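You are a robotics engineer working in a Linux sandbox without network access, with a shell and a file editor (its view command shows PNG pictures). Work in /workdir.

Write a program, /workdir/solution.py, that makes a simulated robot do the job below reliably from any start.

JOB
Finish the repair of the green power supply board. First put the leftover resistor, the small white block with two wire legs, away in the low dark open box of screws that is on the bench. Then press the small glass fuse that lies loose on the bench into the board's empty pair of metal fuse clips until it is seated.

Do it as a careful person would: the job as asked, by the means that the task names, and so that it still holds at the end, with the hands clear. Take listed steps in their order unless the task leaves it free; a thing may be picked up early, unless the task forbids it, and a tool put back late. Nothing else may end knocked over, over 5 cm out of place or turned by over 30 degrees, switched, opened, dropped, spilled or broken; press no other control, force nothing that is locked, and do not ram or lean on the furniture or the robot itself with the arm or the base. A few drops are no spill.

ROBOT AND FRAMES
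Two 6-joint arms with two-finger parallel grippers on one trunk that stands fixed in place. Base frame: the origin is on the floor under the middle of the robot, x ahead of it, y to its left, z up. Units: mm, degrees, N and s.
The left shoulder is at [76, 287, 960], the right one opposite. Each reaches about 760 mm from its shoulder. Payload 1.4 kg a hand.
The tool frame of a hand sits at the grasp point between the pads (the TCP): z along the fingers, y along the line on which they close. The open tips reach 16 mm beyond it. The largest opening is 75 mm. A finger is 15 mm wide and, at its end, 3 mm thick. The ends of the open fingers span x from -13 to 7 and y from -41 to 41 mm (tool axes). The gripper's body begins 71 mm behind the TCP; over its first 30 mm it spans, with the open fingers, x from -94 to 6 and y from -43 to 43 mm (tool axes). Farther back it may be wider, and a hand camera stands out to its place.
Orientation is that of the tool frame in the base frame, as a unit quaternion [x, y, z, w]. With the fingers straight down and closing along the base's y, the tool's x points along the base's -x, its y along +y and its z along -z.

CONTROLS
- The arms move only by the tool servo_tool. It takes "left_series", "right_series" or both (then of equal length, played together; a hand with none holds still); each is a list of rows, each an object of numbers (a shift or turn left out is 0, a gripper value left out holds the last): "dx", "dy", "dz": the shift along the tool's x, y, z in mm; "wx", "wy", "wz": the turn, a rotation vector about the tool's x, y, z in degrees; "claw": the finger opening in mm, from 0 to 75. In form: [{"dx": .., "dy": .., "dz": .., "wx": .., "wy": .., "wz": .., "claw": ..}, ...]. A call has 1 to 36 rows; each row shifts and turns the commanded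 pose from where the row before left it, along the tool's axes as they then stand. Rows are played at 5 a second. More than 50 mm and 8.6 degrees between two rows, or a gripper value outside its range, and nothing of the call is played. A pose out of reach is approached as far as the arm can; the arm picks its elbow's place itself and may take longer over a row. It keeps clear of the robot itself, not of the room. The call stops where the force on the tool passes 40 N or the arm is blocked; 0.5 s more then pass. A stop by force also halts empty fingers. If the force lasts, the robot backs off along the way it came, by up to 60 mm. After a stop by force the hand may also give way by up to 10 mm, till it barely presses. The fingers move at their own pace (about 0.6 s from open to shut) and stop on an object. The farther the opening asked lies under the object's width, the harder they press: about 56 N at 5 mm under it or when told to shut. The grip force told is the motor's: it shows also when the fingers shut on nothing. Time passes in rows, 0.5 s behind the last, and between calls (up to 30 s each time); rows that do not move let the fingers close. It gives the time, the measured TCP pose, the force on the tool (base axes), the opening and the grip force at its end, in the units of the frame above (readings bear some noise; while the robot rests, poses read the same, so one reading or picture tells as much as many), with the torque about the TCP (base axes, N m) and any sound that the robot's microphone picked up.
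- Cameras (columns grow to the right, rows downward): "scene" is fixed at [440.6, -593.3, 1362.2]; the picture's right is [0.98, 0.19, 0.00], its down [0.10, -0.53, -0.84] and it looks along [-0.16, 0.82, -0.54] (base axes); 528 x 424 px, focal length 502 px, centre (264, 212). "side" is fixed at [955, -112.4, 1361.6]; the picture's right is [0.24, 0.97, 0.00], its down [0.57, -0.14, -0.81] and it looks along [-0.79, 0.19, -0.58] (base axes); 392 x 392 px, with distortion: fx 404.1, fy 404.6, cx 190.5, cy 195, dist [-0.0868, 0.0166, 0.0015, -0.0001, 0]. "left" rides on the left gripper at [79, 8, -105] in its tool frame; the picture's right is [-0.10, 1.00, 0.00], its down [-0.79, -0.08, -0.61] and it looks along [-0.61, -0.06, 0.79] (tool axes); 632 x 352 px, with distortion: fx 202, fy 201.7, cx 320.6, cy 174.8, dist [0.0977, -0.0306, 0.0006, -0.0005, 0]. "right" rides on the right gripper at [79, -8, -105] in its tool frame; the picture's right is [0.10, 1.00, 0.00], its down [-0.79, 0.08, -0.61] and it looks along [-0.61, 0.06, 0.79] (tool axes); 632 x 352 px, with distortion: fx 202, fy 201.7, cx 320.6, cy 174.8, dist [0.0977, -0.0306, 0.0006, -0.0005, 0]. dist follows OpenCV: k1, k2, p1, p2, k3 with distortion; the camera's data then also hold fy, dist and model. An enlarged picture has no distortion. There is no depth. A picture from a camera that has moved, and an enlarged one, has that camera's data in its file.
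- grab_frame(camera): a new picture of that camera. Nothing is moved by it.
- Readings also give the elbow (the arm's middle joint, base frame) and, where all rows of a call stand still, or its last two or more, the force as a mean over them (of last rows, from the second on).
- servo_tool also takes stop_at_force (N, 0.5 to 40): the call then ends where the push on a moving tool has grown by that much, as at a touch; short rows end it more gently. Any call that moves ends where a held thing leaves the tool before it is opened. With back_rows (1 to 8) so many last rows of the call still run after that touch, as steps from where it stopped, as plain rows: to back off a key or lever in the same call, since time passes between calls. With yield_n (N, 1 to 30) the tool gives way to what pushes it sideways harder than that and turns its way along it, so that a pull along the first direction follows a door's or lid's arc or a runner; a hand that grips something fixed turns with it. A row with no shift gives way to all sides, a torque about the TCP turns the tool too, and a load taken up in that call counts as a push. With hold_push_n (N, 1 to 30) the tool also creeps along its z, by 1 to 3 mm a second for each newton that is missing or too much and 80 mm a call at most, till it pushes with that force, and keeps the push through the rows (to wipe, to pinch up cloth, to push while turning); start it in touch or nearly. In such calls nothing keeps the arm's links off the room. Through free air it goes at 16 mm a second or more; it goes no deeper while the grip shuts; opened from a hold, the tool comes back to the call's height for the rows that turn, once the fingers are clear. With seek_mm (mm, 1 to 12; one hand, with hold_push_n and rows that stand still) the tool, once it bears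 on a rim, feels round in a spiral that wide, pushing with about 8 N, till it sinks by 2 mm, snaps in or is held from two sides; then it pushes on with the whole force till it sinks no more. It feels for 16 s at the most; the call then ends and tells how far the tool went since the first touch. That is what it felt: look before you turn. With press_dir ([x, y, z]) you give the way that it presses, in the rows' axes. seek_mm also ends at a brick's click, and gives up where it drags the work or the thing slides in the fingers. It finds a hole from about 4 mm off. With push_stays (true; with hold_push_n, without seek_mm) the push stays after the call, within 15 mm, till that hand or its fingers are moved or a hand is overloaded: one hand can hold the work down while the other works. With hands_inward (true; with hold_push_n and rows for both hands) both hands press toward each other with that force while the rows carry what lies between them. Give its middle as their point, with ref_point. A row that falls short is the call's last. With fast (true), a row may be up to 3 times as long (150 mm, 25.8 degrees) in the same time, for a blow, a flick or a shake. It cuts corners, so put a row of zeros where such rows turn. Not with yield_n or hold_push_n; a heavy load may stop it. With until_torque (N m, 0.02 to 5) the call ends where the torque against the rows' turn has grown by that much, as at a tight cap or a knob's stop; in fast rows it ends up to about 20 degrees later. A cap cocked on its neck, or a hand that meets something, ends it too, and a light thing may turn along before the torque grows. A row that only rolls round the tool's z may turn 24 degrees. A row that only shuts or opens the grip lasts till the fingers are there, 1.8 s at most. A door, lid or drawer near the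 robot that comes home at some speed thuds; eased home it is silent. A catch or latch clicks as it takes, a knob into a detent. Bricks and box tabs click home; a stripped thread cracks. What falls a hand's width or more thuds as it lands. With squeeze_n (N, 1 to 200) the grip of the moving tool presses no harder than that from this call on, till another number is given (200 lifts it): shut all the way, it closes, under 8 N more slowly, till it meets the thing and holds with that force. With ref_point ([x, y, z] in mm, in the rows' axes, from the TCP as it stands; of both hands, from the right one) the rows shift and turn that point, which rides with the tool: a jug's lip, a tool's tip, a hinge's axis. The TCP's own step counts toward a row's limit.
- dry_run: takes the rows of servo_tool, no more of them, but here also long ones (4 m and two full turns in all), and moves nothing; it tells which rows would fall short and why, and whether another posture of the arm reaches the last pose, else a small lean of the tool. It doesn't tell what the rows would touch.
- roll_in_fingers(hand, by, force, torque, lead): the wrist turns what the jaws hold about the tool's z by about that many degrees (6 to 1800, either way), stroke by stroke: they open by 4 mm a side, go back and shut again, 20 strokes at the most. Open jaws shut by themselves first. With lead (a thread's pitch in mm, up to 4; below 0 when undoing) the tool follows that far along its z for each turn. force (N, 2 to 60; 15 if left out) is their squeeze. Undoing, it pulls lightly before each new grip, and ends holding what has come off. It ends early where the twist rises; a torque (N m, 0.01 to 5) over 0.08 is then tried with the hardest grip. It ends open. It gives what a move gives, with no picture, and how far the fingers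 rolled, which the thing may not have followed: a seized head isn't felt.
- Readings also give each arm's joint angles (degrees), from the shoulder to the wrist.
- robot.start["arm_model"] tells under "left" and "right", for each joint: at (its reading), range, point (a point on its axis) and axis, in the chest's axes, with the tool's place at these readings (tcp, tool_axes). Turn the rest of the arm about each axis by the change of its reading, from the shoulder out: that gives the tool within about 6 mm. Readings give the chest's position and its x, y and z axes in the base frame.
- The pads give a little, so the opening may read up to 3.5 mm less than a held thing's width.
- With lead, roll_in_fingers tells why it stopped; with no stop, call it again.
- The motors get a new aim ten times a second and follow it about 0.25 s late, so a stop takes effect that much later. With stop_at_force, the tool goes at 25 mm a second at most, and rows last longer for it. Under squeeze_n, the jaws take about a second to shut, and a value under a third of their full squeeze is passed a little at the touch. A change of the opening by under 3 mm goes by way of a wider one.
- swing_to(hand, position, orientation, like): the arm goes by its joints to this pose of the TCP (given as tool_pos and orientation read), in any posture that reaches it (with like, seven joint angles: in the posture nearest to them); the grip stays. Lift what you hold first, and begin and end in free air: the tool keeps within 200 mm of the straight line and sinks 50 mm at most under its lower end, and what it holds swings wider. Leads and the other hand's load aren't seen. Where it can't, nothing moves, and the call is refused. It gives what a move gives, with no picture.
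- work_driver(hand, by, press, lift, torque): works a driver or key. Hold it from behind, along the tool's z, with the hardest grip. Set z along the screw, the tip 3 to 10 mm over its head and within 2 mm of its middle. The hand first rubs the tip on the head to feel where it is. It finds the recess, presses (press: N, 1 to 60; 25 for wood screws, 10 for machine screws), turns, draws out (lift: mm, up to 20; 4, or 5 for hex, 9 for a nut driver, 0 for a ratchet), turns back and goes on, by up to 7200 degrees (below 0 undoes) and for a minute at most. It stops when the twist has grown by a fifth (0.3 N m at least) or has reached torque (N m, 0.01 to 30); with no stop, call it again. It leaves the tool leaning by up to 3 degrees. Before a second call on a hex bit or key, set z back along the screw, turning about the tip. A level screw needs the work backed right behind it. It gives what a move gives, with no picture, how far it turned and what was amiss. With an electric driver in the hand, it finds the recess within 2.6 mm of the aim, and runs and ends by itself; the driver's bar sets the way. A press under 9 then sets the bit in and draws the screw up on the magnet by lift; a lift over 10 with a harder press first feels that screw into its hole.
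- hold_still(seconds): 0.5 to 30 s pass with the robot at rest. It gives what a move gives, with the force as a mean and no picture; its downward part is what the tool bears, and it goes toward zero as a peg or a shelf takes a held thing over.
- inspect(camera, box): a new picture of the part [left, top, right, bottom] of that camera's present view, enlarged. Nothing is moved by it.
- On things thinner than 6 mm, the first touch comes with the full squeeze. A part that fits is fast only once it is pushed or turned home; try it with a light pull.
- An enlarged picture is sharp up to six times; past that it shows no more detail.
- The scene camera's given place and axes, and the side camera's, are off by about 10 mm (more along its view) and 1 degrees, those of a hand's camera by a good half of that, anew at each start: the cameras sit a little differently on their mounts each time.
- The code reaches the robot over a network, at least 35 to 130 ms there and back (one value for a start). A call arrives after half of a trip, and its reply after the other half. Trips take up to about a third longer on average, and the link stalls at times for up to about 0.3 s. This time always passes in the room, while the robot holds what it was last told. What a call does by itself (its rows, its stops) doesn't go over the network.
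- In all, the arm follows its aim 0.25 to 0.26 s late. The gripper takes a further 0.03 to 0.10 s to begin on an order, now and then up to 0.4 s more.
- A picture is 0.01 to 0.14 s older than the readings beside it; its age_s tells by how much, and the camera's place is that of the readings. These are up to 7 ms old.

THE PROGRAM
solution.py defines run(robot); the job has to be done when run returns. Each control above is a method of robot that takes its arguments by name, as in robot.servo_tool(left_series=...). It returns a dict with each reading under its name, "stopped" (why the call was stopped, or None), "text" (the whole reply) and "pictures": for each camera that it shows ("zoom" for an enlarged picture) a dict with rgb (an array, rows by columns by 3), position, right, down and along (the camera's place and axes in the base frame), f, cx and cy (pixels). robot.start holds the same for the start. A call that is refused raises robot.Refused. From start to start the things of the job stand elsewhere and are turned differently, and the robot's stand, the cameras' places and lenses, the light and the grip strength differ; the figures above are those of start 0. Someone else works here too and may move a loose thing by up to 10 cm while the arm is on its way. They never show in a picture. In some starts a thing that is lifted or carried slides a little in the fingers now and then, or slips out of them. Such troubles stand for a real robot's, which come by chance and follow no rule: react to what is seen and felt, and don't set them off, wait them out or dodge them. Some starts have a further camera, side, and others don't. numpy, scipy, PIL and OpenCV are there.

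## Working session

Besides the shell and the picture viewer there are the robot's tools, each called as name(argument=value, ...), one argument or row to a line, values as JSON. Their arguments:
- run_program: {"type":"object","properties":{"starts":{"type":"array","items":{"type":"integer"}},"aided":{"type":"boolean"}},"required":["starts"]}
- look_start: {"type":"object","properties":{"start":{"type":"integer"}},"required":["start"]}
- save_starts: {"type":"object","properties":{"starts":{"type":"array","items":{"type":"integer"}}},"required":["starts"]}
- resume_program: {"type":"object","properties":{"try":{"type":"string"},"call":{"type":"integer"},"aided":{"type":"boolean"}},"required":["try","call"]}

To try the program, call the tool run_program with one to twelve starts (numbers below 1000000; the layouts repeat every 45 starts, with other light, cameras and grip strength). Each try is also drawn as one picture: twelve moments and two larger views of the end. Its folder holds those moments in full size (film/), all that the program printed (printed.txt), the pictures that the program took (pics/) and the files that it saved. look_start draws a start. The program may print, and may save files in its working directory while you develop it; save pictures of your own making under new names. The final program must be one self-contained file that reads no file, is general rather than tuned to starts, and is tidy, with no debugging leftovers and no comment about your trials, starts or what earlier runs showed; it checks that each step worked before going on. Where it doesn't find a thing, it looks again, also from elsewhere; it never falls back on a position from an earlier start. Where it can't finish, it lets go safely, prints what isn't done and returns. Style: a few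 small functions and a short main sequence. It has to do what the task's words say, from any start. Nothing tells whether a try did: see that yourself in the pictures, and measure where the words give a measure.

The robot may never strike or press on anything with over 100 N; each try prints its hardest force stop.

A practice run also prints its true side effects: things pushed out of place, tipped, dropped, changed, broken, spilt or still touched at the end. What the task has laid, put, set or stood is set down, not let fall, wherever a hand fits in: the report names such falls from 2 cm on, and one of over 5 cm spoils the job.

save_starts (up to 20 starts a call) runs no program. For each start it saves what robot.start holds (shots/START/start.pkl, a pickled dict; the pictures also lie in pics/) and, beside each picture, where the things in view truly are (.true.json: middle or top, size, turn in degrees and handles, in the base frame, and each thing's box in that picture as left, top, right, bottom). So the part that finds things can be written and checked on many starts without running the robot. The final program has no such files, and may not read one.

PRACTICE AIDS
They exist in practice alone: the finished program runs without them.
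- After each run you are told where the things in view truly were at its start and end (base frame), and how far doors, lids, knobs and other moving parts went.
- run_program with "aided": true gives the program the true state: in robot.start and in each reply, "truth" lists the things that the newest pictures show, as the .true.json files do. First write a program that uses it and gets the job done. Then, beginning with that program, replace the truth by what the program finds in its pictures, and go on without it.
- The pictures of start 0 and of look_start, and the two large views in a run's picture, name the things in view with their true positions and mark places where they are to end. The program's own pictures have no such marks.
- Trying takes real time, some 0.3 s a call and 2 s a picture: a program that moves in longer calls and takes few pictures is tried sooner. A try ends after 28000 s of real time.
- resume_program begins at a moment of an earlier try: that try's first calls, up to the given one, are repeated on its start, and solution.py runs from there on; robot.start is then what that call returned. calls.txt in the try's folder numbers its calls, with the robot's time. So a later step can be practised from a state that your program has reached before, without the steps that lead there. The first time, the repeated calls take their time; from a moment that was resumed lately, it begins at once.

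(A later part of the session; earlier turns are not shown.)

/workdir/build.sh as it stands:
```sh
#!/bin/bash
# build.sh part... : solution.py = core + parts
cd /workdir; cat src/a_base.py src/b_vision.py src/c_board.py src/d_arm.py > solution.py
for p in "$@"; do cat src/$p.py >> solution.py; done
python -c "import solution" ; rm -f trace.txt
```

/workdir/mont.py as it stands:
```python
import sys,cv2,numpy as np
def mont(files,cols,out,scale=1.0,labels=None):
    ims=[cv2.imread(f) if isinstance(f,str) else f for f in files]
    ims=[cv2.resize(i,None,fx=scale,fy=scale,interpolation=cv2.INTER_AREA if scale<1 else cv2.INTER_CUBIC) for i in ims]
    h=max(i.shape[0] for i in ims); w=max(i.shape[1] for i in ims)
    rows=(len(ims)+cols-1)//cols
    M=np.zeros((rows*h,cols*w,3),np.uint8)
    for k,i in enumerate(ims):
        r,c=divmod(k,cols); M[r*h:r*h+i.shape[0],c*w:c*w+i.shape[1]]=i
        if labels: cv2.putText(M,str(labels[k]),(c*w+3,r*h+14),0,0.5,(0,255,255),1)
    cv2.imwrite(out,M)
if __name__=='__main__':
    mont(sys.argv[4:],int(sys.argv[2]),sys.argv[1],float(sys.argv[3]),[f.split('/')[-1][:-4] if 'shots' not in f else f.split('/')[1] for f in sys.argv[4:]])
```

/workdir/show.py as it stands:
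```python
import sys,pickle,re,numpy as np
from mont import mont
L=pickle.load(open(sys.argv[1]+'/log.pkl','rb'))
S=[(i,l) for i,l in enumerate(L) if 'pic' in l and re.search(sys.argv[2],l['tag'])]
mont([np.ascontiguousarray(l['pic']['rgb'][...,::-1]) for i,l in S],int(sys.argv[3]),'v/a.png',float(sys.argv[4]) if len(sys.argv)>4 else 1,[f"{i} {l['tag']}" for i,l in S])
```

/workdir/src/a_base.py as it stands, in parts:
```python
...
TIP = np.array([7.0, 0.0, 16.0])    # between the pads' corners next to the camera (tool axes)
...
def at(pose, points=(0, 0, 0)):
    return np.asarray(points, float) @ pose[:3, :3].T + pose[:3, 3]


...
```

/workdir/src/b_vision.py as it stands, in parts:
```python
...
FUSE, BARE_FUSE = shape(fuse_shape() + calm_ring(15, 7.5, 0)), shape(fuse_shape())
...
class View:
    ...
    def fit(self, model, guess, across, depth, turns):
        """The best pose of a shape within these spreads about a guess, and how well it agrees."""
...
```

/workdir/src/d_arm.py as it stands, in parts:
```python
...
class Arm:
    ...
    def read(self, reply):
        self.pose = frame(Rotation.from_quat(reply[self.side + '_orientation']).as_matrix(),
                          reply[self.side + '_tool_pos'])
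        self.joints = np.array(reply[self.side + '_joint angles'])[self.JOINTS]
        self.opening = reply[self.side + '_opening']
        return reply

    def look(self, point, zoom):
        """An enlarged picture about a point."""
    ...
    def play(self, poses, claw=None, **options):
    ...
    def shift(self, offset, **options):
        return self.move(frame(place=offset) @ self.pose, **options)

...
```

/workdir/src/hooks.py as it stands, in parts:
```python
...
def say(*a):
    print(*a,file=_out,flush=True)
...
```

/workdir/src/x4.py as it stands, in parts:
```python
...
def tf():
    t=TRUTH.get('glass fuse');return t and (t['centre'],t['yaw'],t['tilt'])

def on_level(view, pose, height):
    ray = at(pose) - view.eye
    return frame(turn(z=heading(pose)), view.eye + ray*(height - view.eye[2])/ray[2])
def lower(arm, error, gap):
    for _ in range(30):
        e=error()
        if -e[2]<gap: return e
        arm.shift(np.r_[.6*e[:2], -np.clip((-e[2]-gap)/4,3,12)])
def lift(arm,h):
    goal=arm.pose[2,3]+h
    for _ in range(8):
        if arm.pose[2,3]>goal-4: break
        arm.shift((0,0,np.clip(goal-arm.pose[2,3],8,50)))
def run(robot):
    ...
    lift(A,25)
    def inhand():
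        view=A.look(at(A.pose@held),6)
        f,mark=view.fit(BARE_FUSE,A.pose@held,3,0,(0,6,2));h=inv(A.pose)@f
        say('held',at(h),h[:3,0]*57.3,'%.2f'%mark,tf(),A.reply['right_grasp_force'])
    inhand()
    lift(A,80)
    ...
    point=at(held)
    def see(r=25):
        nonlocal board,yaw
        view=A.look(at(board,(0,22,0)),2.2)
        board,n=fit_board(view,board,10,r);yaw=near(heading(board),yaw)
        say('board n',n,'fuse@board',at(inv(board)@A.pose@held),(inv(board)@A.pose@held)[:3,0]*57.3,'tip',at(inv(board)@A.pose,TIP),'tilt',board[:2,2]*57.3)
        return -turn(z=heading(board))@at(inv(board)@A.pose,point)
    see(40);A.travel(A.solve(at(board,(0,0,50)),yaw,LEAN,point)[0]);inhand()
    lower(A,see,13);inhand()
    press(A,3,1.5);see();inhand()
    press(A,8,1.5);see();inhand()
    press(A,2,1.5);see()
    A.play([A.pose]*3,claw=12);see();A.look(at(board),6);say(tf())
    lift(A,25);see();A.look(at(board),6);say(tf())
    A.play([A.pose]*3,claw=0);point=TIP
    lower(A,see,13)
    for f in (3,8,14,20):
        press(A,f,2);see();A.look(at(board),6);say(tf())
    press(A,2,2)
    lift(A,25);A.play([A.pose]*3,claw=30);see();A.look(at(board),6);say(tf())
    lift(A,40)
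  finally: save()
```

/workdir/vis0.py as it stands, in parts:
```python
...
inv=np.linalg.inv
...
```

run_program(
  starts=[0],
  aided=true,
)

```text
start 0: the program ran to its end; ended at 89 s after 133 calls; force stops 0; side effects: none; picture: runs/018_start0/film.png
truly, at the start (base frame, mm): power resistor middle [359.0, 149.0, 784.0], turned 105.0 degrees; box of wood screws middle [457.0, 226.0, 806.0], turned -160.0 degrees; power supply board middle [459.0, -29.0, 813.0], turned 40.0 degrees; fan rotor middle [455.0, -25.0, 797.0], turned to -0.0 degrees (shut 0.0, open 360.0); glass fuse middle [440.0, -180.0, 783.0], turned -90.0 degrees; board wire middle [563.0, -7.0, 792.0]; board wire middle [565.0, -16.0, 792.0]
truly, at the end (base frame, mm): power resistor middle [359.0, 149.0, 784.0], turned 105.0 degrees; box of wood screws middle [457.0, 226.0, 806.0], turned -160.0 degrees; power supply board middle [459.0, -29.0, 813.0], turned 40.0 degrees; glass fuse middle [502.0, -51.0, 819.0], turned -141.0 degrees; fan rotor middle [455.0, -25.0, 797.0], turned to -0.0 degrees (shut 0.0, open 360.0); board wire middle [565.0, -16.0, 792.0]; board wire middle [563.0, -7.0, 792.0]; air gun hose middle [727.0, -106.0, 811.0]; iron cord middle [752.0, -211.0, 788.0]; air heat knob middle [816.0, 36.0, 848.0], turned to 0.0 degrees (shut 0.0, open 270.0); air flow knob middle [834.0, -11.0, 848.0], turned to 135.0 degrees (shut 0.0, open 270.0); air switch middle [836.0, 11.0, 809.0], turned to -12.0 degrees (shut -12.0, open 12.0); iron heat knob middle [851.0, -58.0, 848.0], turned to 0.0 degrees (shut 0.0, open 270.0); iron switch middle [850.0, -26.0, 809.0], turned to -12.0 degrees (shut -12.0, open 12.0); right bench drawer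 middle [531.0, -375.0, 666.0], slid to 0.0 (shut 0.0, open 300.0); alcohol spray bottle trigger middle [899.0, -200.0, 960.0], turned to -0.0 degrees (shut 0.0, open 20.0)
truly, parts that move: fan rotor turns from 0 (shut) to 360 (open) degrees: -0 at the start, -0 to -0 on the way, -0 at the end; right bench drawer slides from 0 (shut) to 300 (open) mm: 0 at the start, 0 to 0 on the way, 0 at the end; air flow knob turns from 0 (shut) to 270 (open) degrees: 135 at the start, 135 to 135 on the way, 135 at the end; iron heat knob turns from 0 (shut) to 270 (open) degrees: 0 at the start, 0 to 0 on the way, 0 at the end; left bench drawer slides from 0 (shut) to 300 (open) mm: 0 at the start, 0 to 0 on the way, 0 at the end; air heat knob turns from 0 (shut) to 270 (open) degrees: 0 at the start, 0 to 0 on the way, 0 at the end; air switch turns from -12 (shut) to 12 (open) degrees: -12 at the start, -12 to -12 on the way, -12 at the end; iron switch turns from -12 (shut) to 12 (open) degrees: -12 at the start, -12 to -12 on the way, -12 at the end
```

```bash
cd /workdir; d=$(ls -d runs/*_start0 | tail -1); echo $d; grep -v '^  look' $d/trace.txt | sed "s/'press_dir[^}]*//" | cut -c1-230
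```

```text
runs/018_start0
  play t2.6 l 10 d [  7.2 287.   -6.8] got [  8.6 289.4  -6.3] tip [ 251.3  402.4 1000.5] F [6.1 0.4 3.8] w 75.0 None   
  play t6.0 r 14 d [ 154.4 -359.5 -122.6] got [ 153.2 -359.5 -118.9] tip [ 408.7 -430.1  888.7] F [-4.7  1.6 -1.2] w 55.1 55   
cal 0.8813657432803266 [-9.3  2.8  7.6]
  play t8.7 r 9 d [-21.4 260.2  82.7] got [-18.5 261.5  78.5] tip [ 392.8 -168.5  965.8] F [7.9 1.5 2.4] w 75.0 75   
cand [ 447.2 -176.3  791.5] 86.7997092725231 0.46723745353780255
board [462. -84. 815.] [511.2 -51.2 821.9] 37.532795927480215 30 [-1.5 -2.5 -0. ]
  play t12.2 r 12 d [  50.8   -5.9 -120.8] got [  50.8   -6.7 -113.1] tip [ 447.6 -177.1  852.7] F [-1.8 -0.2  1.6] w 19.7 20   
fuse [ 442.6 -177.9  782.6] zfit 791.6 yaw 88.5 0.51 e [ -3.7   4.3 -72.6]
  play t13.3 r 1 d [ -3.5  -0.2 -25. ] got [ -5.   -0.9 -27.8] tip [ 440.9 -178.5  824.9] F [-8.1 -0.7 -0.5] w 19.7 None   
fuse [ 441.1 -178.5  782.6] zfit 789.6 yaw 88.0 0.50 e [ -2.9  -0.7 -45. ]
  play t14.2 r 1 d [ 0.4 -1.8 -8.3] got [ 4.1 -0.1 -5.2] tip [ 444.7 -178.6  819.9] F [-2.5  1.3  1.7] w 19.7 None   
fuse [ 441.1 -179.1  782.6] zfit 790.4 yaw 89.1 0.51 e [ -3.    3.  -39.9]
  play t15.0 r 1 d [-1.8 -1.8 -7. ] got [-1.8 -1.8 -7.3] tip [ 442.3 -180.9  812.7] F [ 1.4 -0.1  1.5] w 19.7 None   
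fuse [ 441.3 -178.6  782.6] zfit 791.8 yaw 89.5 0.44 e [ -0.7   0.6 -32.7]
  play t15.9 r 1 d [-0.4 -0.4 -5.2] got [-0.5 -0.1 -4.8] tip [ 441.4 -181.1  807.9] F [1.5 0.1 3.4] w 19.7 None   
fuse [ 441.  -178.4  782.6] zfit 792.5 yaw 88.7 0.42 e [  0.    0.2 -27.5]
  play t16.8 r 1 d [-0.1  0.  -3.9] got [ 1.3 -0.4 -3.5] tip [ 442.5 -181.8  804.1] F [-0.4  1.1  2.6] w 19.7 None   
fuse [ 440.8 -178.5  782.6] zfit 793.2 yaw 88.6 0.41 e [  0.1   1.2 -24. ]
  play t17.7 r 1 d [-0.7  0.1 -3. ] got [-1.5 -0.6 -3.2] tip [ 440.5 -182.2  800.9] F [ 0.3 -0.2  0.3] w 19.7 None   
fuse [ 440.9 -178.4  782.6] zfit 793.0 yaw 87.4 0.40 e [  0.7  -0.8 -20.8]
  play t18.6 r 1 d [ 0.5  0.4 -3. ] got [ 1.   0.3 -3. ] tip [ 441.  -181.9  797.8] F [-1.2  0.1  1.7] w 19.7 None   
fuse [ 440.6 -178.1  782.6] zfit 794.4 yaw 87.4 0.39 e [  0.7  -0.2 -17.6]
  play t19.4 r 1 d [ 0.1  0.4 -3. ] got [ 2.1  0.6 -2.7] tip [ 442.5 -181.2  794.8] F [0.  0.1 0.7] w 19.7 None   
fuse [ 440.3 -178.2  782.6] zfit 792.3 yaw 88.2 0.45 e [  0.1   1.3 -14.9]
  play t20.3 r 1 d [-0.8  0.1 -3. ] got [-0.6 -0.2 -2.5] tip [ 440.9 -181.5  792.4] F [ 0.  -0.5  1.2] w 19.7 None   
fuse [ 440.5 -177.1  782.6] zfit 786.0 yaw 88.1 0.44 e [  1.3  -0.3 -12.1]
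  play t21.1 r 1 d [ 0.2  0.8 -3. ] got [ 1.7  1.  -2.7] tip [ 441.9 -180.3  789.4] F [0.8 1.5 1.4] w 19.7 None   
fuse [ 440.4 -176.5  782.6] zfit 787.3 yaw 88.0 0.46 e [ 1.   0.9 -9.2]
  play t23.8 r 10 d [0. 0. 0.] got [ 0.2 -0.5 -7.8] tip [ 441.5 -181.   781.4] F [0.6 0.3 6.1] w 19.7 None {'hold_push_n': 3, }  
fuse [ 440.6 -179.3  784. ] zfit 785.7 yaw 86.9 0.42 e [-1.5  0.2  0.2]
  play t24.7 r 1 d [ 0.  0. 20.] got [-6.2 -1.3  1.9] tip [ 434.1 -182.2  783.2] F [-1.8 -1.  -2.5] w 19.7 None   
  play t25.4 r 1 d [ 0.   0.  18.1] got [ 0.6 -0.2 17. ] tip [ 434.7 -182.4  800.2] F [ 1.6  0.  -1.5] w 19.7 None   
fuse [ 440.4 -178.2  784. ] zfit 795.3 yaw 86.8 0.38 e [  1.6  -6.  -18.6]
  play t26.3 r 1 d [ 3.6  0.9 -3.7] got [6.6 2.  3.4] tip [ 441.2 -180.5  803.5] F [-3.2 -1.1  0.3] w 19.7 None   
fuse [ 440.4 -178.7  784. ] zfit 795.2 yaw 87.8 0.41 e [ -1.1   0.2 -22. ]
  play t27.2 r 1 d [-0.1 -0.6 -4.5] got [ 2.5 -0.1 -0.6] tip [ 443.3 -180.7  802.9] F [ 1.  -0.2  1.6] w 19.7 None   
fuse [ 440.8 -179.6  784. ] zfit 796.0 yaw 87.7 0.41 e [ -1.7   1.8 -21.2]
  play t28.1 r 1 d [-1.1 -1.  -4.3] got [-0.8 -0.7 -3.4] tip [ 441.9 -181.6  799.3] F [-2.5  0.   2. ] w 19.7 None   
fuse [ 440.9 -179.7  784. ] zfit 795.0 yaw 87.7 0.40 e [ -1.3   0.3 -17.8]
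  play t28.9 r 1 d [-0.2 -0.8 -3.4] got [ 0.4 -0.1 -2.8] tip [ 441.7 -181.5  796.5] F [ 0.8 -0.6  1.9] w 19.7 None   
fuse [ 440.8 -179.7  784. ] zfit 793.2 yaw 86.9 0.45 e [ -1.3   0.2 -14.8]
  play t29.8 r 1 d [-0.1 -0.8 -3. ] got [ 0.7 -0.6 -2.6] tip [ 441.7 -182.   793.7] F [-0.8  0.7  0.6] w 19.7 None   
fuse [ 440.9 -180.   784. ] zfit 792.6 yaw 86.9 0.46 e [ -0.9   0.2 -12.1]
  play t30.6 r 1 d [-0.2 -0.6 -3. ] got [ 0.7  0.4 -2.5] tip [ 441.9 -181.7  790.9] F [3.4 0.3 1.3] w 19.7 None   
fuse [ 440.6 -179.5  784. ] zfit 787.6 yaw 87.5 0.45 e [-0.4  0.5 -9.2]
  play t31.5 r 1 d [-0.3 -0.2 -3. ] got [ 0.3 -0.7 -3.4] tip [ 441.5 -182.8  787.3] F [-3.6 -0.9  2. ] w 19.7 None   
fuse [ 440.8 -180.6  784. ] zfit 786.9 yaw 87.9 0.44 e [-0.4  0.1 -5.3]
  play t32.4 r 1 d [-0.1 -0.2 -3. ] got [ 1.4  0.1 -1.4] tip [ 442.4 -183.1  785.4] F [0.2 0.5 1.5] w 19.7 None   
fuse [ 440.5 -179.5  784. ] zfit 786.9 yaw 87.5 0.44 e [ 0.5  0.9 -4.1]
  play t33.2 r 1 d [-0.5  0.3 -3. ] got [ 0.4  0.  -3.5] tip [ 441.8 -183.   782. ] F [ 0.8 -0.1  2.9] w 19.7 None   
fuse [ 439.5 -179.4  784. ] zfit 783.2 yaw 97.7 0.41 e [ 0.7  1.8 -0.2]
  play t35.9 r 10 d [0. 0. 0.] got [ 0.7  0.2 -0.4] tip [ 442.  -182.9  781.2] F [-0.2  0.8  5.6] w 19.7 None {'hold_push_n': 3, }  
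fuse [ 441.1 -180.   783.8] zfit 787.8 yaw 89.3 0.41 e [0.2 0.4 0.1]
  play t38.5 r 6 d [0. 0. 0.] got [ 5.6  1.9 -0.3] tip [ 447.4 -181.2  780.8] F [ 1.  -0.9  4.8] w 4.2 0 {'squeeze_n': 20}  
held0 [ 5.1  0.  13.7] ([448.0, -179.0, 783.0], -90.0, 1)
  play t39.6 r 2 d [ 0.  0. 25.] got [-12.3  -3.6   5.1] tip [ 433.6 -185.2  785.7] F [ 0.1 -0.9 -3. ] w 4.2 None   
  play t40.3 r 1 d [ 0.   0.  19.9] got [ 2.5  0.1 22.2] tip [ 436.3 -185.1  807.9] F [ 0.1 -0.1 -1.4] w 4.2 None   
held [ 4.1  0.3 13. ] [-54.2   2.5  18.5] 0.30 ([437.0, -182.0, 809.0], -90.0, 2) 24.2
  play t41.6 r 3 d [ 0.  0. 50.] got [ 0.5 -0.4 49.9] tip [ 435.7 -185.2  857.5] F [ 4.6  1.1 -2.8] w 4.2 None   
  play t42.5 r 2 d [ 0.   0.  30.1] got [-0.1  0.1 29.6] tip [ 435.6 -185.2  887.1] F [-0.1  0.1 -3.3] w 4.2 None   
[((array([28.6, 50.5, 52.7, 57. , 87. , -8.4]), np.float64(5.984904671921564e-14)), np.float64(37.532795927480215)), ((array([  7.3,  70.5,  63.4,  83. ,   7. , 113. ]), np.float64(28.164683812377284)), np.float64(217.532795927480
  play t44.6 r 7 d [ 75.  132.8  10. ] got [ 76.5 131.7  23.9] tip [513.1 -51.9 910.8] F [-7.5 -5.  -2.9] w 4.2 None   
board n 28 fuse@board [  9.2 -14.2  94.2] [57.3  0.9  0.3] tip [  8.2 -14.2  91.4] tilt [-2.7 -1.4]
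  play t45.7 r 2 d [-13.6   7.1 -44.7] got [-14.9   5.  -57.7] tip [496.6 -47.  852.9] F [8.1 4.4 1.2] w 4.2 None   
held [ 4.   0.4 12.9] [-54.8   2.4  16.7] 0.29 ([501.0, -53.0, 849.0], -141.0, 5) 23.9
board n 26 fuse@board [-0.5 -1.4 35.8] [57.2  0.8 -3.1] tip [-1.7 -1.4 33. ] tilt [-2.8 -1.4]
  play t46.7 r 1 d [-0.3  0.8 -5.7] got [ 1.5  0.8 -2. ] tip [497.9 -45.8 850.6] F [7.8 3.8 0.8] w 4.2 None   
board n 26 fuse@board [ 1.2 -1.4 33.5] [57.2  0.7 -2.6] tip [ 0.  -1.4 30.7] tilt [-2.8 -1.5]
  play t47.6 r 1 d [-1.1  0.2 -5.1] got [-0.4  0.8 -4.1] tip [497.2 -44.9 846.4] F [ 5.5  2.8 -0.1] w 4.2 None   
board n 26 fuse@board [ 1.5 -0.6 29.7] [57.2  0.8 -2.5] tip [ 0.3 -0.6 26.9] tilt [-2.8 -1.5]
  play t48.4 r 1 d [-0.9 -0.3 -4.2] got [-1.1  0.5 -5.2] tip [496.1 -44.4 841. ] F [6.5 3.8 1. ] w 4.2 None   
board n 22 fuse@board [ 0.7  0.6 23.8] [57.2  0.8 -2.7] tip [-0.5  0.6 21. ] tilt [-2.8 -1.5]
  play t49.3 r 1 d [-0.1 -0.5 -3. ] got [-0.7 -0.5 -2.5] tip [495.3 -44.8 837.9] F [ 5.7  2.4 -0.4] w 4.2 None   
board n 21 fuse@board [ 0.1  0.8 21.1] [57.2  0.8 -2.6] tip [-1.1  0.8 18.3] tilt [-2.8 -1.4]
  play t50.2 r 1 d [ 0.2 -0.4 -3. ] got [-0.  -0.2 -3. ] tip [495.3 -44.9 835. ] F [ 5.9  3.2 -0.5] w 4.2 None   
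board n 21 fuse@board [-0.2  0.9 18.1] [57.2  0.8 -2.5] tip [-1.4  0.9 15.3] tilt [-2.8 -1.5]
  play t51.0 r 1 d [ 0.4 -0.3 -3. ] got [ 1.6  0.6 -0.4] tip [496.6 -44.2 834.4] F [5.3 2.8 0.5] w 4.2 None   
board n 20 fuse@board [ 1.3  0.6 17.6] [57.3  0.8 -2.2] tip [ 0.1  0.6 14.8] tilt [-2.7 -1.5]
  play t51.9 r 1 d [-0.4 -0.8 -3. ] got [-0.9 -1.2 -3.6] tip [495.5 -45.3 830.4] F [5.8 2.9 0.9] w 4.2 None   
board n 20 fuse@board [-0.4  0.9 13.6] [57.2  0.8 -2.4] tip [-1.6  1.  10.9] tilt [-2.7 -1.5]
  play t52.8 r 1 d [ 0.5 -0.3 -3. ] got [ 1.7 -0.6 -1.5] tip [497.1 -45.7 828.6] F [1.8 0.6 1.2] w 4.2 None   
board n 20 fuse@board [ 1.   0.7 12.2] [57.3  0.8 -2.1] tip [-0.2  0.7  9.4] tilt [-2.7 -1.5]
held [ 7.3 -3.6 15.4] [-55.6   0.1  13.7] 0.34 ([501.0, -51.0, 826.0], -141.0, 4) 23.5
  play t55.0 r 7 d [0. 0. 0.] got [ 1.4 -0.  -4.2] tip [498.2 -45.1 824.6] F [5.7 3.4 4.8] w 4.2 None {'hold_push_n': 3, }  
board n 20 fuse@board [2.2 0.4 8.4] [57.3  0.8 -1.6] tip [1.  0.4 5.6] tilt [-2.7 -1.5]
held [ 4.   3.7 12.6] [-53.4  -1.9  20.6] 0.26 ([502.0, -50.0, 822.0], -141.0, 4) 23.3
  play t57.1 r 7 d [0. 0. 0.] got [ 0.1 -0.5 -0.6] tip [498.3 -45.  823.8] F [3.8 3.  7. ] w 4.2 None {'hold_push_n': 8, }  
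board n 20 fuse@board [2.2 0.4 8.4] [57.3  0.8 -1. ] tip [1.1 0.4 5.6] tilt [-2.6 -1.5]
held [ 3.4  3.8 12.3] [-54.6  -1.7  17.4] 0.28 ([502.0, -50.0, 822.0], -141.0, 4) 24.3
  play t59.4 r 7 d [0. 0. 0.] got [ 0.1 -0.1  0.6] tip [498.1 -44.9 824. ] F [0.7 0.4 5. ] w 4.2 None {'hold_push_n': 2, }  
board n 20 fuse@board [2.1 0.3 8.5] [57.3  0.8 -1.1] tip [1.  0.4 5.7] tilt [-2.6 -1.5]
  play t61.2 r 3 d [0. 0. 0.] got [ 2.4  1.2 -0.9] tip [500.4 -43.4 822.7] F [-1.5 -0.1  3. ] w 12.2 12   
board n 20 fuse@board [ 5.1 -0.3  7.1] [57.3  0.8 -0.5] tip [ 4.  -0.3  4.3] tilt [-2.6 -1.5]
([501.0, -51.0, 819.0], -141.0, 10)
  play t62.4 r 2 d [ 0.  0. 25.] got [-2.6 -3.   9.7] tip [497.2 -46.4 832.4] F [-0.2  2.  -0.7] w 12.2 None   
  play t63.1 r 1 d [ 0.   0.  15.3] got [-0.4  1.1 13. ] tip [496.8 -45.4 845.4] F [-9.9 -6.7 -2. ] w 12.2 None   
board n 25 fuse@board [ 1.3  0.4 29. ] [57.3  0.8 -2. ] tip [ 0.1  0.5 26.2] tilt [-2.7 -1.4]
([501.0, -51.0, 819.0], -141.0, 10)
  play t65.0 r 3 d [0. 0. 0.] got [ 0.7 -0.6  0.1] tip [497.6 -45.9 845.7] F [-0.1  0.2 -0.6] w 0.9 0   
board n 26 fuse@board [ 1.4  0.4 29.1] [57.3  0.8 -2. ] tip [ 0.2  0.4 26.3] tilt [-2.7 -1.5]
  play t65.9 r 1 d [ 0.1 -0.3 -3.3] got [ 0.8  0.5 -0.2] tip [498.  -45.4 845.4] F [1.4 0.5 0.4] w 0.9 None   
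board n 25 fuse@board [ 1.9  0.3 28.9] [57.3  0.8 -1.9] tip [ 0.7  0.3 26.1] tilt [-2.7 -1.5]
  play t66.8 r 1 d [-0.3 -0.4 -3.3] got [ 0.1 -0.5 -3.3] tip [498.  -45.7 842. ] F [3.4 2.2 0.8] w 0.9 None   
board n 25 fuse@board [ 1.8  0.3 25.4] [57.3  0.8 -1.8] tip [ 0.6  0.3 22.6] tilt [-2.7 -1.5]
  play t67.7 r 1 d [-0.2 -0.4 -3. ] got [-0.7 -1.2 -4.7] tip [497.1 -46.5 837.2] F [4.2 3.3 0.2] w 0.9 None   
board n 22 fuse@board [ 0.3  0.5 20.6] [57.3  0.8 -2.1] tip [-0.9  0.5 17.8] tilt [-2.7 -1.5]
  play t68.5 r 1 d [ 0.6  0.1 -3. ] got [ 0.9 -0.4 -1.5] tip [497.4 -46.7 835.4] F [ 0.6 -0.1  1.1] w 0.9 None   
board n 23 fuse@board [ 0.7  0.5 19. ] [57.3  0.8 -1.9] tip [-0.5  0.5 16.3] tilt [-2.7 -1.5]
  play t69.4 r 1 d [ 0.4 -0.  -3. ] got [1.5 0.8 0.4] tip [498.7 -45.8 835.6] F [2.1 1.7 0.5] w 0.9 None   
board n 22 fuse@board [ 2.5  0.1 19.1] [57.3  0.8 -1.5] tip [ 1.4  0.1 16.3] tilt [-2.7 -1.5]
  play t70.4 r 1 d [-0.6 -0.5 -3. ] got [ 0.  -0.7 -3. ] tip [498.7 -46.1 832.4] F [7.  4.5 0.5] w 0.9 None   
board n 21 fuse@board [ 1.8  0.2 15.6] [57.3  0.8 -1.6] tip [ 0.7  0.2 12.8] tilt [-2.7 -1.6]
  play t73.0 r 10 d [0. 0. 0.] got [ 1.7  0.9 -7.2] tip [500.2 -45.  824.7] F [3.3 1.8 4.9] w 0.9 None {'hold_push_n': 3, }  
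board n 21 fuse@board [ 4.  -0.2  9. ] [57.3  0.8 -0.8] tip [ 2.9 -0.2  6.2] tilt [-2.6 -1.5]
([501.0, -51.0, 819.0], -141.0, 10)
  play t75.8 r 10 d [0. 0. 0.] got [ 0.3 -0.5 -0.7] tip [500.3 -44.9 823.9] F [3.3 2.1 9.9] w 0.9 None {'hold_push_n': 8, }  
board n 21 fuse@board [ 4.  -0.3  9. ] [57.3  0.8 -0.6] tip [ 2.9 -0.3  6.2] tilt [-2.6 -1.6]
([502.0, -51.0, 819.0], -141.0, 10)
  play t78.5 r 10 d [0. 0. 0.] got [ 0.1 -0.1 -0.8] tip [500.4 -44.6 822.9] F [ 1.6  0.7 14.3] w 0.9 None {'hold_push_n': 14, }  
board n 20 fuse@board [ 4.  -0.2  8.9] [57.3  0.8 -0. ] tip [ 3.  -0.2  6.1] tilt [-2.5 -1.5]
([502.0, -51.0, 819.0], -141.0, 10)
  play t81.2 r 10 d [0. 0. 0.] got [ 0.5 -0.1 -0.9] tip [500.6 -44.6 821.4] F [-1.3 -0.3 19.2] w 0.9 None {'hold_push_n': 20, }  
board n 20 fuse@board [ 4.  -0.2  8.9] [57.3  0.7  0.3] tip [ 3.  -0.2  6.1] tilt [-2.4 -1.5]
([502.0, -51.0, 818.0], -141.0, 10)
  play t84.0 r 10 d [0. 0. 0.] got [-0.4 -0.2  2.3] tip [500.  -44.7 823.6] F [-8.7 -4.9  7. ] w 0.9 None {'hold_push_n': 2, }  
  play t84.9 r 2 d [ 0.  0. 25.] got [1.  0.  7.7] tip [500.8 -44.7 831.3] F [-11.2  -5.5  -0.4] w 0.9 None   
  play t85.7 r 1 d [ 0.   0.  17.3] got [-1.1 -0.3  9.3] tip [499.5 -45.2 840.6] F [-3.9 -2.2 -0.5] w 0.9 None   
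  play t86.4 r 1 d [0. 0. 8.] got [-0.8 -1.2  4.2] tip [498.6 -46.5 844.8] F [-0.3  0.5 -1.3] w 0.9 None   
  play t87.8 r 3 d [0. 0. 0.] got [-0.1  0.1 -0.2] tip [498.5 -46.4 844.6] F [-2.6 -1.1 -0.5] w 29.9 30   
board n 25 fuse@board [ 1.9 -0.1 28.2] [57.3  0.7 -1.8] tip [ 0.7 -0.1 25.4] tilt [-2.7 -1.5]
([502.0, -51.0, 819.0], -141.0, 11)
  play t88.9 r 2 d [ 0.  0. 40.] got [-0.4 -0.4 38.3] tip [497.7 -46.4 882.7] F [-0.6  0.1 -1.9] w 29.9 None   
```

```bash
cd /workdir; grep '^  look' runs/018_start0/trace.txt | grep -E 'run_|inhand' ; python show.py runs/018_start0 'run_|inhand' 4 0.75
```

```text
  look 28 run_right [ 441.1 -180.   783.8] 6
  look 29 inhand_right [ 436.5 -184.   810.7] 6
  look 31 inhand_right [497.4 -46.3 855.7] 6
  look 41 inhand_right [497.6 -44.6 831.5] 6
  look 43 inhand_right [498.9 -44.  827.3] 6
  look 45 inhand_right [498.7 -44.2 826.2] 6
  look 48 run_right [497.  -45.4 818.2] 6
  look 50 run_right [498.  -44.8 819.1] 6
  look 59 run_right [497.8 -45.9 818.2] 6
  look 61 run_right [497.9 -46.  817.3] 6
  look 63 run_right [497.8 -45.9 816.2] 6
  look 65 run_right [498.1 -46.  815.2] 6
  look 67 run_right [498.8 -45.6 819. ] 6
```

View /workdir/v/a.png

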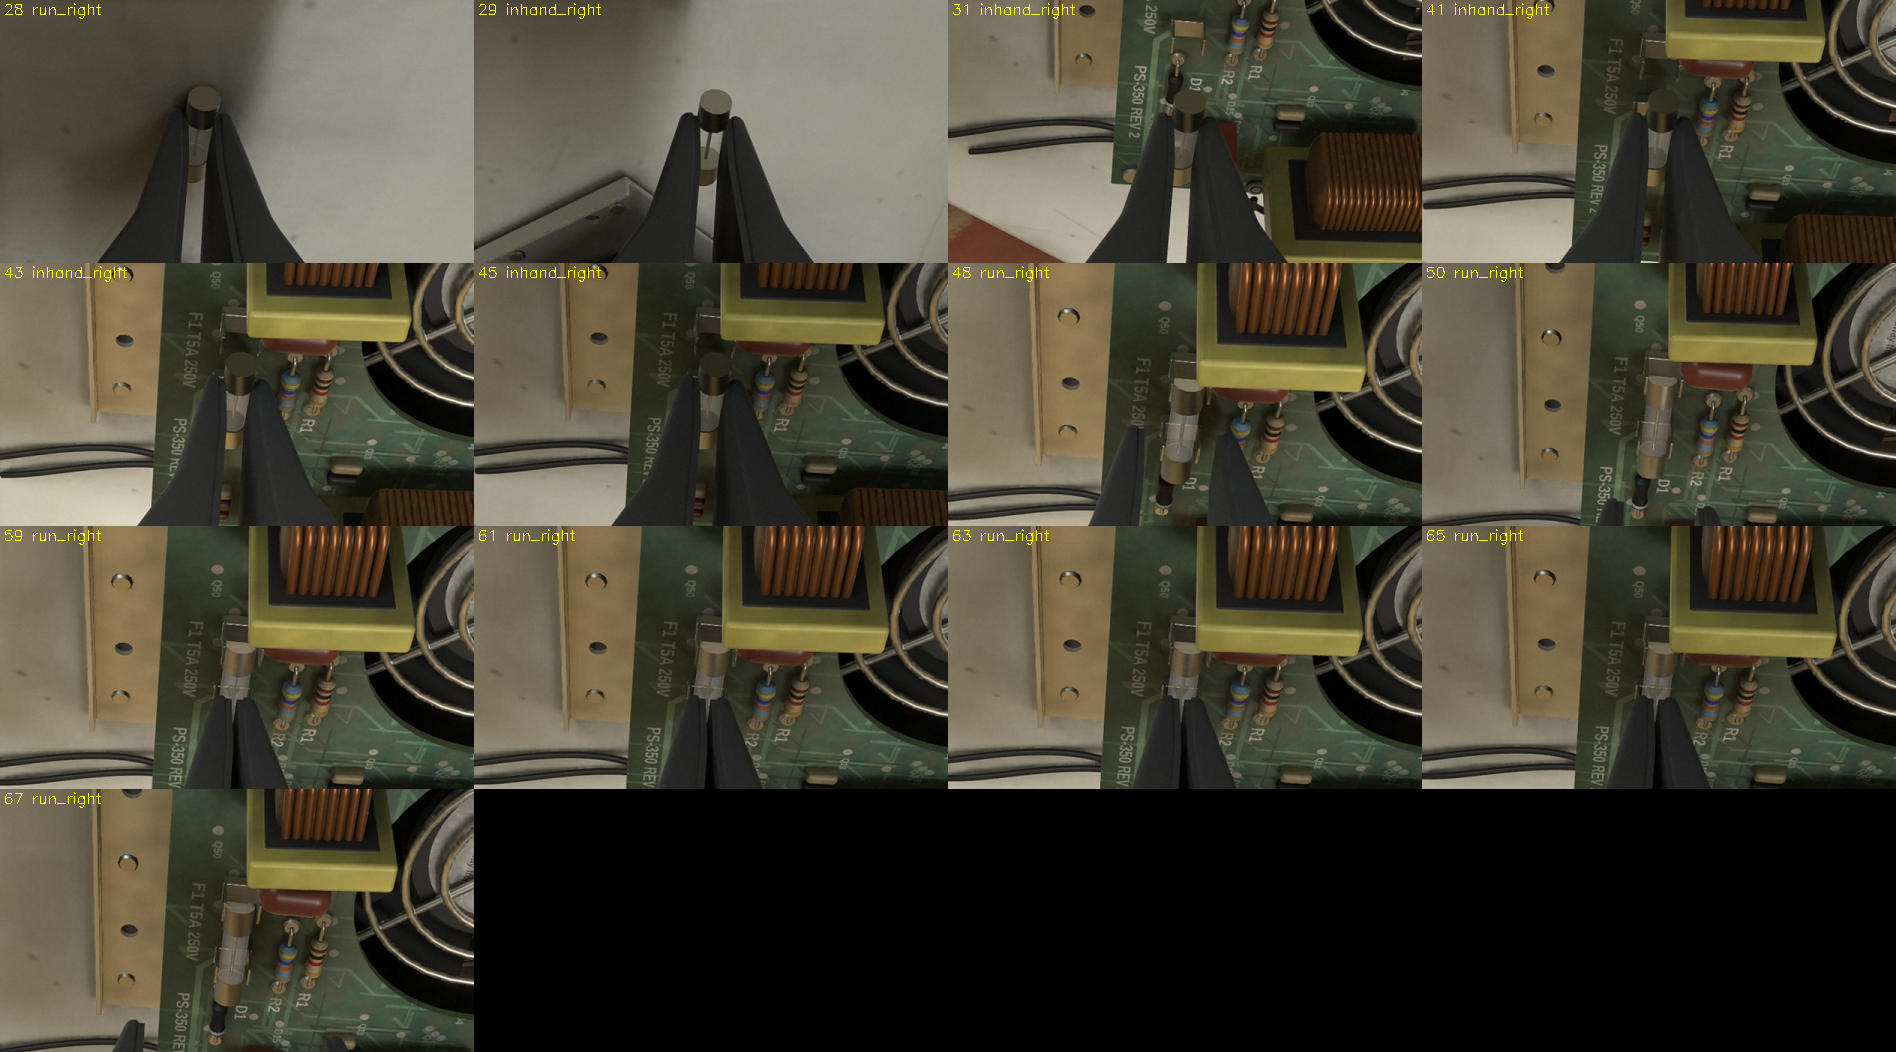

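```bash
cd /workdir; python - <<'EOF'
s=open('/workdir/src/x4.py').read()
s=s.replace('''    inhand()
    lift(A,80)''','''    inhand()
    view=A.look(at(A.pose@held),6)
    f,mark=view.fit(BARE_FUSE,A.pose@held,3,0,(0,6,2));f=on_level(view,f,at(A.pose,TIP)[2]+2.6);f[:3,:3]=(A.pose@held)[:3,:3];held=inv(A.pose)@f
    say('held1',at(held))
    lift(A,80)''')
a=s.index('    lower(A,see,13);inhand()');b=s.index('    lift(A,25);see();A.look')
s=s[:a]+'''    lower(A,see,8.5);inhand()
    A.play([A.pose]*3,claw=12);see();A.look(at(board),6);say(tf())
'''+s[b:]
s=s.replace("lower(A,see,13)\n    for f in (3,8,14,20)","lower(A,see,9.5)\n    for f in (2,5,8,12,16,22)")
s=s.replace('''    lift(A,40)
''','''    A.play([A.pose]*3,claw=12);point=at(held);lower(A,see,8);A.play([A.pose]*6,claw=0,squeeze_n=20);see();say(tf())
    for k in range(5): A.shift((0,0,4));see();say(tf())
    A.look(at(board),6);A.play([A.pose]*3,claw=12)
    lift(A,40)
''')
open('/workdir/src/x4.py','w').write(s)
EOF
./build.sh hooks x4; cat > tr.sh <<'EOF'
#!/bin/bash
# tr.sh RUNDIR : compact trace
grep -v '^  look' $1/trace.txt | sed "s/, 'press_dir[^}]*//; s/ None//; s/'hold_push_n'/push/; s/^  play //" | cut -c1-${2:-200}
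EOF
chmod +x tr.sh
```

```text
(no output)
```

run_program(
  starts=[0],
  aided=true,
)

```text
start 0: the program ran to its end; ended at 110 s after 173 calls; force stops 0; side effects: none; picture: runs/019_start0/film.png
truly, at the start (base frame, mm): power resistor middle [359.0, 149.0, 784.0], turned 105.0 degrees; box of wood screws middle [457.0, 226.0, 806.0], turned -160.0 degrees; power supply board middle [459.0, -29.0, 813.0], turned 40.0 degrees; fan rotor middle [455.0, -25.0, 797.0], turned to -0.0 degrees (shut 0.0, open 360.0); glass fuse middle [440.0, -180.0, 783.0], turned -90.0 degrees; board wire middle [563.0, -7.0, 792.0]; board wire middle [565.0, -16.0, 792.0]
truly, at the end (base frame, mm): power resistor middle [359.0, 149.0, 784.0], turned 105.0 degrees; box of wood screws middle [457.0, 226.0, 806.0], turned -160.0 degrees; power supply board middle [458.0, -30.0, 813.0], turned 39.0 degrees; glass fuse middle [495.0, -56.0, 819.0], turned -142.0 degrees; fan rotor middle [454.0, -25.0, 797.0], turned to -0.0 degrees (shut 0.0, open 360.0); board wire middle [566.0, -17.0, 792.0]; board wire middle [563.0, -8.0, 792.0]; air gun hose middle [727.0, -106.0, 811.0]; iron cord middle [752.0, -211.0, 788.0]; air heat knob middle [816.0, 36.0, 848.0], turned to 0.0 degrees (shut 0.0, open 270.0); air flow knob middle [834.0, -11.0, 848.0], turned to 135.0 degrees (shut 0.0, open 270.0); air switch middle [836.0, 11.0, 809.0], turned to -12.0 degrees (shut -12.0, open 12.0); iron heat knob middle [851.0, -58.0, 848.0], turned to 0.0 degrees (shut 0.0, open 270.0); iron switch middle [850.0, -26.0, 809.0], turned to -12.0 degrees (shut -12.0, open 12.0); right bench drawer middle [531.0, -375.0, 666.0], slid to 0.0 (shut 0.0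, open 300.0); alcohol spray bottle trigger middle [899.0, -200.0, 960.0], turned to -0.0 degrees (shut 0.0, open 20.0)
truly, parts that move: fan rotor turns from 0 (shut) to 360 (open) degrees: -0 at the start, -0 to -0 on the way, -0 at the end; right bench drawer slides from 0 (shut) to 300 (open) mm: 0 at the start, 0 to 0 on the way, 0 at the end; air flow knob turns from 0 (shut) to 270 (open) degrees: 135 at the start, 135 to 135 on the way, 135 at the end; iron heat knob turns from 0 (shut) to 270 (open) degrees: 0 at the start, 0 to 0 on the way, 0 at the end; left bench drawer slides from 0 (shut) to 300 (open) mm: 0 at the start, 0 to 0 on the way, 0 at the end; air heat knob turns from 0 (shut) to 270 (open) degrees: 0 at the start, 0 to 0 on the way, 0 at the end; air switch turns from -12 (shut) to 12 (open) degrees: -12 at the start, -12 to -12 on the way, -12 at the end; iron switch turns from -12 (shut) to 12 (open) degrees: -12 at the start, -12 to -12 on the way, -12 at the end
```

```bash
cd /workdir; d=$(ls -d runs/*_start0 | tail -1); echo $d; ./tr.sh $d 260 | sed -n '/^held0/,$p' | sed 's/ \[57[^]]*\]//; s/ tilt.*//' | grep -v '^t.* r 1 d'
```

```text
runs/019_start0
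held0 [ 4.6  0.  13.6] ([447.0, -179.0, 783.0], -89.0, 3)
t38.7 r 2 d [ 0.  0. 25.] got [-13.3  -4.1   4.5] tip [ 432.1 -186.1  785.1] F [ 0.1  0.3 -2.9] w 4.2   
held [ 3.6 -0.7 13. ] [ 54.4   3.2 -17.6] 0.28 ([437.0, -182.0, 809.0], -89.0, 6) 23.9
held1 [ 2.5 -0.7 14.6]
t40.8 r 3 d [ 0.  0. 50.] got [-0.4 -1.1 50.2] tip [ 434.6 -186.1  858.6] F [-0.2  0.5 -2.3] w 4.2   
t41.8 r 2 d [ 0.   0.  29.8] got [ 0.8  0.9 28.9] tip [ 435.4 -185.2  887.5] F [-1.4  0.2 -3.5] w 4.2   
[((array([28.5, 50.4, 53. , 56.9, 87. , -8.4]), np.float64(1.7467023464399226e-13)), np.float64(37.472831474677164)), ((array([  7.2,  70.4,  63.6,  83. ,   7. , 113. ]), np.float64(28.045437616287998)), np.float64(217.47283147467715))]
t43.8 r 7 d [ 74.8 131.9   9.5] got [ 76.5 131.1  22.8] tip [513.2 -52.6 910.1] F [-11.5  -6.4  -3.2] w 4.2   
board n 28 fuse@board [ 12.1 -15.8  93.7] [-57.3   1.6  -0.6] tip [  8.2 -15.2  90.9]
t45.0 r 2 d [-16.9   6.6 -44.3] got [-18.3   5.5 -54.1] tip [494.4 -47.  856.1] F [12.3  4.9  0.3] w 4.2   
held [ 3.2  0.8 15. ] [ 55.9   0.1 -12.7] 0.25 ([499.0, -53.0, 853.0], -141.0, 3) 23.5
board n 26 fuse@board [ 0.9 -0.5 39. ] [-57.2   1.9   2.2] tip [-3.1  0.2 36.5]
board n 25 fuse@board [ 0.6 -0.5 31.8] [-57.2   1.9   2.1] tip [-3.3  0.2 29.2]
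board n 22 fuse@board [ 0.7 -0.  27.6] [-57.2   1.9   2.1] tip [-3.2  0.7 25. ]
board n 21 fuse@board [ 1.1  0.  23.3] [-57.2   1.9   1.9] tip [-2.9  0.7 20.7]
board n 21 fuse@board [ 0.3  0.2 19.3] [-57.2   1.9   1.9] tip [-3.7  0.9 16.7]
board n 20 fuse@board [ 0.7  0.1 17.3] [-57.2   1.9   1.8] tip [-3.2  0.8 14.7]
board n 20 fuse@board [ 0.1  0.3 13.7] [-57.2   1.9   1.8] tip [-3.9  1.  11.1]
board n 20 fuse@board [-0.4  0.4 11. ] [-57.2   1.9   1.8] tip [-4.4  1.1  8.4]
board n 20 fuse@board [0.1 0.1 9.4] [-57.2   1.9   1.6] tip [-3.8  0.8  6.8]
board n 19 fuse@board [ 0.8 -0.4  7.6] [-57.3   2.    1.4] tip [-3.1  0.3  4.9]
held [ 2.6  0.5 14.6] [ 52.6   1.3 -22.6] 0.31 ([499.0, -53.0, 821.0], -141.0, 2) 23.6
t55.0 r 3 d [0. 0. 0.] got [-0.8 -0.6 -0.2] tip [493.6 -47.4 823.9] F [-2.8 -1.8 -0.4] w 12.2 12   
board n 19 fuse@board [-0.1 -0.7  7.4] [-57.2   2.    1.6] tip [-4.  -0.1  4.8]
([499.0, -54.0, 819.0], -140.0, 0)
t56.2 r 2 d [ 0.  0. 25.] got [-2.4 -1.5 14.5] tip [491.  -49.  838.3] F [-3.1 -1.5 -3.3] w 12.2   
board n 26 fuse@board [-2.4 -0.3 31.7] [-57.2   2.    2.7] tip [-6.4  0.4 29.2]
([499.0, -54.0, 819.0], -140.0, 0)
t58.9 r 3 d [0. 0. 0.] got [ 0.9 -0.3  2.5] tip [492.8 -49.  850.6] F [ 3.   1.9 -0.5] w 0.9 0   
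board n 26 fuse@board [-1.7 -0.8 33.6] [-57.2   2.    2.6] tip [-5.7 -0.1 31.1]
board n 26 fuse@board [ 2.9 -1.7 38.3] [-57.2   2.    1.7] tip [-1.1 -1.  35.7]
board n 26 fuse@board [ 6.7 -2.4 38.9] [-57.3   2.    0.8] tip [ 2.8 -1.7 36.2]
board n 23 fuse@board [ 1.8 -1.4 25.4] [-57.2   2.    1.7] tip [-2.2 -0.7 22.8]
board n 24 fuse@board [ 3.2 -1.6 25.5] [-57.2   2.    1.3] tip [-0.7 -0.9 22.8]
board n 24 fuse@board [ 5.9 -1.1 25.4] [-57.3   2.    0.8] tip [ 2.  -0.5 22.8]
board n 23 fuse@board [ 5.1 -0.9 21.8] [-57.3   1.9   0.9] tip [ 1.2 -0.3 19.2]
board n 23 fuse@board [ 3.9 -0.1 17.6] [-57.3   1.9   1.1] tip [ 0.   0.5 15. ]
board n 21 fuse@board [ 4.6 -0.  15.9] [-57.3   1.9   0.9] tip [ 0.7  0.6 13.3]
board n 21 fuse@board [ 4.1  0.  13.1] [-57.3   1.9   0.9] tip [ 0.2  0.7 10.4]
board n 20 fuse@board [3.8 0.1 9.8] [-57.3   1.9   0.8] tip [-0.1  0.8  7.1]
t70.2 r 10 d [0. 0. 0.] got [ 0.2 -0.   0.1] tip [496.1 -44.  825.8] F [3.2 1.1 3.7] w 0.9 {push: 2}  
board n 20 fuse@board [3.6 0.2 9.8] [-57.3   1.9   0.8] tip [-0.3  0.9  7.1]
([498.0, -54.0, 819.0], -140.0, 0)
t72.9 r 10 d [0. 0. 0.] got [ 0.2 -0.1 -0.2] tip [496.1 -44.2 825.2] F [4.1 1.9 7.3] w 0.9 {push: 5}  
board n 20 fuse@board [3.6 0.2 9.7] [-57.3   1.9   0.8] tip [-0.3  0.9  7. ]
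([498.0, -54.0, 819.0], -140.0, 0)
t75.6 r 10 d [0. 0. 0.] got [ 0.3 -0.1 -0.5] tip [496.2 -44.2 824.7] F [5.  3.  8.5] w 0.9 {push: 8}  
board n 20 fuse@board [3.5 0.2 9.7] [-57.3   1.9   0.7] tip [-0.4  0.9  7. ]
([498.0, -54.0, 819.0], -140.0, 0)
t78.3 r 10 d [0. 0. 0.] got [-0.2  0.1 -0.7] tip [496.  -44.1 824.1] F [ 3.5  1.3 13.9] w 0.9 {push: 12}  
board n 19 fuse@board [3.5 0.2 9.6] [-57.3   1.9   0.3] tip [-0.3  0.9  6.9]
([498.0, -54.0, 819.0], -140.0, 0)
t81.0 r 10 d [0. 0. 0.] got [ 0.4 -0.3 -0.7] tip [496.4 -44.3 823. ] F [-1.7 -1.2 15.8] w 0.9 {push: 16}  
board n 19 fuse@board [3.6 0.2 9.5] [-57.3   1.9  -0.3] tip [-0.3  0.9  6.8]
([498.0, -54.0, 819.0], -140.0, 0)
t83.8 r 10 d [0. 0. 0.] got [ 0.3 -0.4 -1.3] tip [496.5 -44.3 821.8] F [-1.8 -0.5 20.7] w 0.9 {push: 22}  
board n 19 fuse@board [3.6 0.2 9.5] [-57.3   2.   -0.6] tip [-0.3  0.8  6.8]
([498.0, -54.0, 819.0], -140.0, 1)
t86.5 r 10 d [0. 0. 0.] got [-0.4 -0.2  2.7] tip [495.8 -44.2 824.3] F [-9.3 -5.   7.6] w 0.9 {push: 2}  
t87.4 r 2 d [ 0.  0. 25.] got [0.7 0.1 6.4] tip [496.4 -44.3 830.7] F [-8.7 -5.3  0.5] w 0.9   
t90.3 r 3 d [0. 0. 0.] got [ 0.   0.1 -0.1] tip [495.1 -45.  846.9] F [-1.1 -0.9  0.4] w 29.8 30   
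board n 26 fuse@board [ 2.7  0.3 30.4] [-57.2   2.    1.4] tip [-1.3  1.  27.8]
([498.0, -54.0, 819.0], -140.0, 0)
t92.6 r 3 d [0. 0. 0.] got [-0.1 -0.2  0. ] tip [495.1 -44.8 846.9] F [-1.  -0.7 -0.3] w 11.7 12   
board n 25 fuse@board [ 2.7  0.4 30.4] [-57.3   2.    1.3] tip [-1.2  1.1 27.8]
board n 22 fuse@board [ 1.5  0.6 24.9] [-57.2   2.    1.5] tip [-2.4  1.3 22.3]
board n 21 fuse@board [-0.5  1.  19.5] [-57.2   2.    1.8] tip [-4.4  1.7 16.9]
board n 20 fuse@board [ 0.6  0.9 18.5] [-57.2   2.    1.5] tip [-3.4  1.5 15.9]
board n 20 fuse@board [ 1.2  0.7 17.2] [-57.2   2.    1.3] tip [-2.7  1.4 14.6]
board n 20 fuse@board [ 1.1  0.8 14.2] [-57.3   2.    1.3] tip [-2.8  1.4 11.6]
board n 20 fuse@board [ 0.4  0.9 11.4] [-57.3   2.    1.3] tip [-3.5  1.5  8.7]
board n 19 fuse@board [0.2 0.9 8.6] [-57.3   2.    1.2] tip [-3.7  1.5  6. ]
board n 19 fuse@board [1.1 0.5 7.8] [-57.3   1.9   1. ] tip [-2.8  1.2  5.2]
t101.9 r 6 d [0. 0. 0.] got [ 0.2 -1.3 -0.7] tip [495.1 -48.8 823.2] F [-0.6 -1.   0.7] w 4.1 0 {'squeeze_n': 20}  
board n 19 fuse@board [ 0.4 -0.6  7.1] [-57.3   2.1   1. ] tip [-3.5  0.1  4.4]
([498.0, -54.0, 819.0], -141.0, 1)
board n 19 fuse@board [ 0.4 -0.6  7. ] [-57.3   2.    1.1] tip [-3.5  0.1  4.4]
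([498.0, -54.0, 819.0], -141.0, 1)
board n 19 fuse@board [ 0.4 -0.6  7. ] [-57.3   1.9   1.1] tip [-3.5  0.   4.4]
([498.0, -54.0, 820.0], -141.0, 0)
board n 20 fuse@board [ 0.6 -0.4 11. ] [-57.3   0.9   1.7] tip [-3.3  0.2  8.4]
([496.0, -55.0, 824.0], -141.0, 1)
board n 20 fuse@board [-0.2 -0.3 13.5] [-57.3   0.9   2. ] tip [-4.2  0.3 10.9]
([496.0, -55.0, 826.0], -141.0, 1)
board n 20 fuse@board [-1.1 -0.2 15.6] [-57.2   0.9   2.3] tip [-5.1  0.4 13.1]
([495.0, -56.0, 828.0], -141.0, 1)
t108.3 r 3 d [0. 0. 0.] got [1.3 0.5 2.6] tip [492.9 -49.9 835. ] F [ 5.8  3.9 -0.7] w 12.1 12   
t109.2 r 2 d [ 0.  0. 40.] got [-0.7 -0.8 33.4] tip [492.  -50.8 868.4] F [-1.7 -1.1 -3.5] w 12.1   
```

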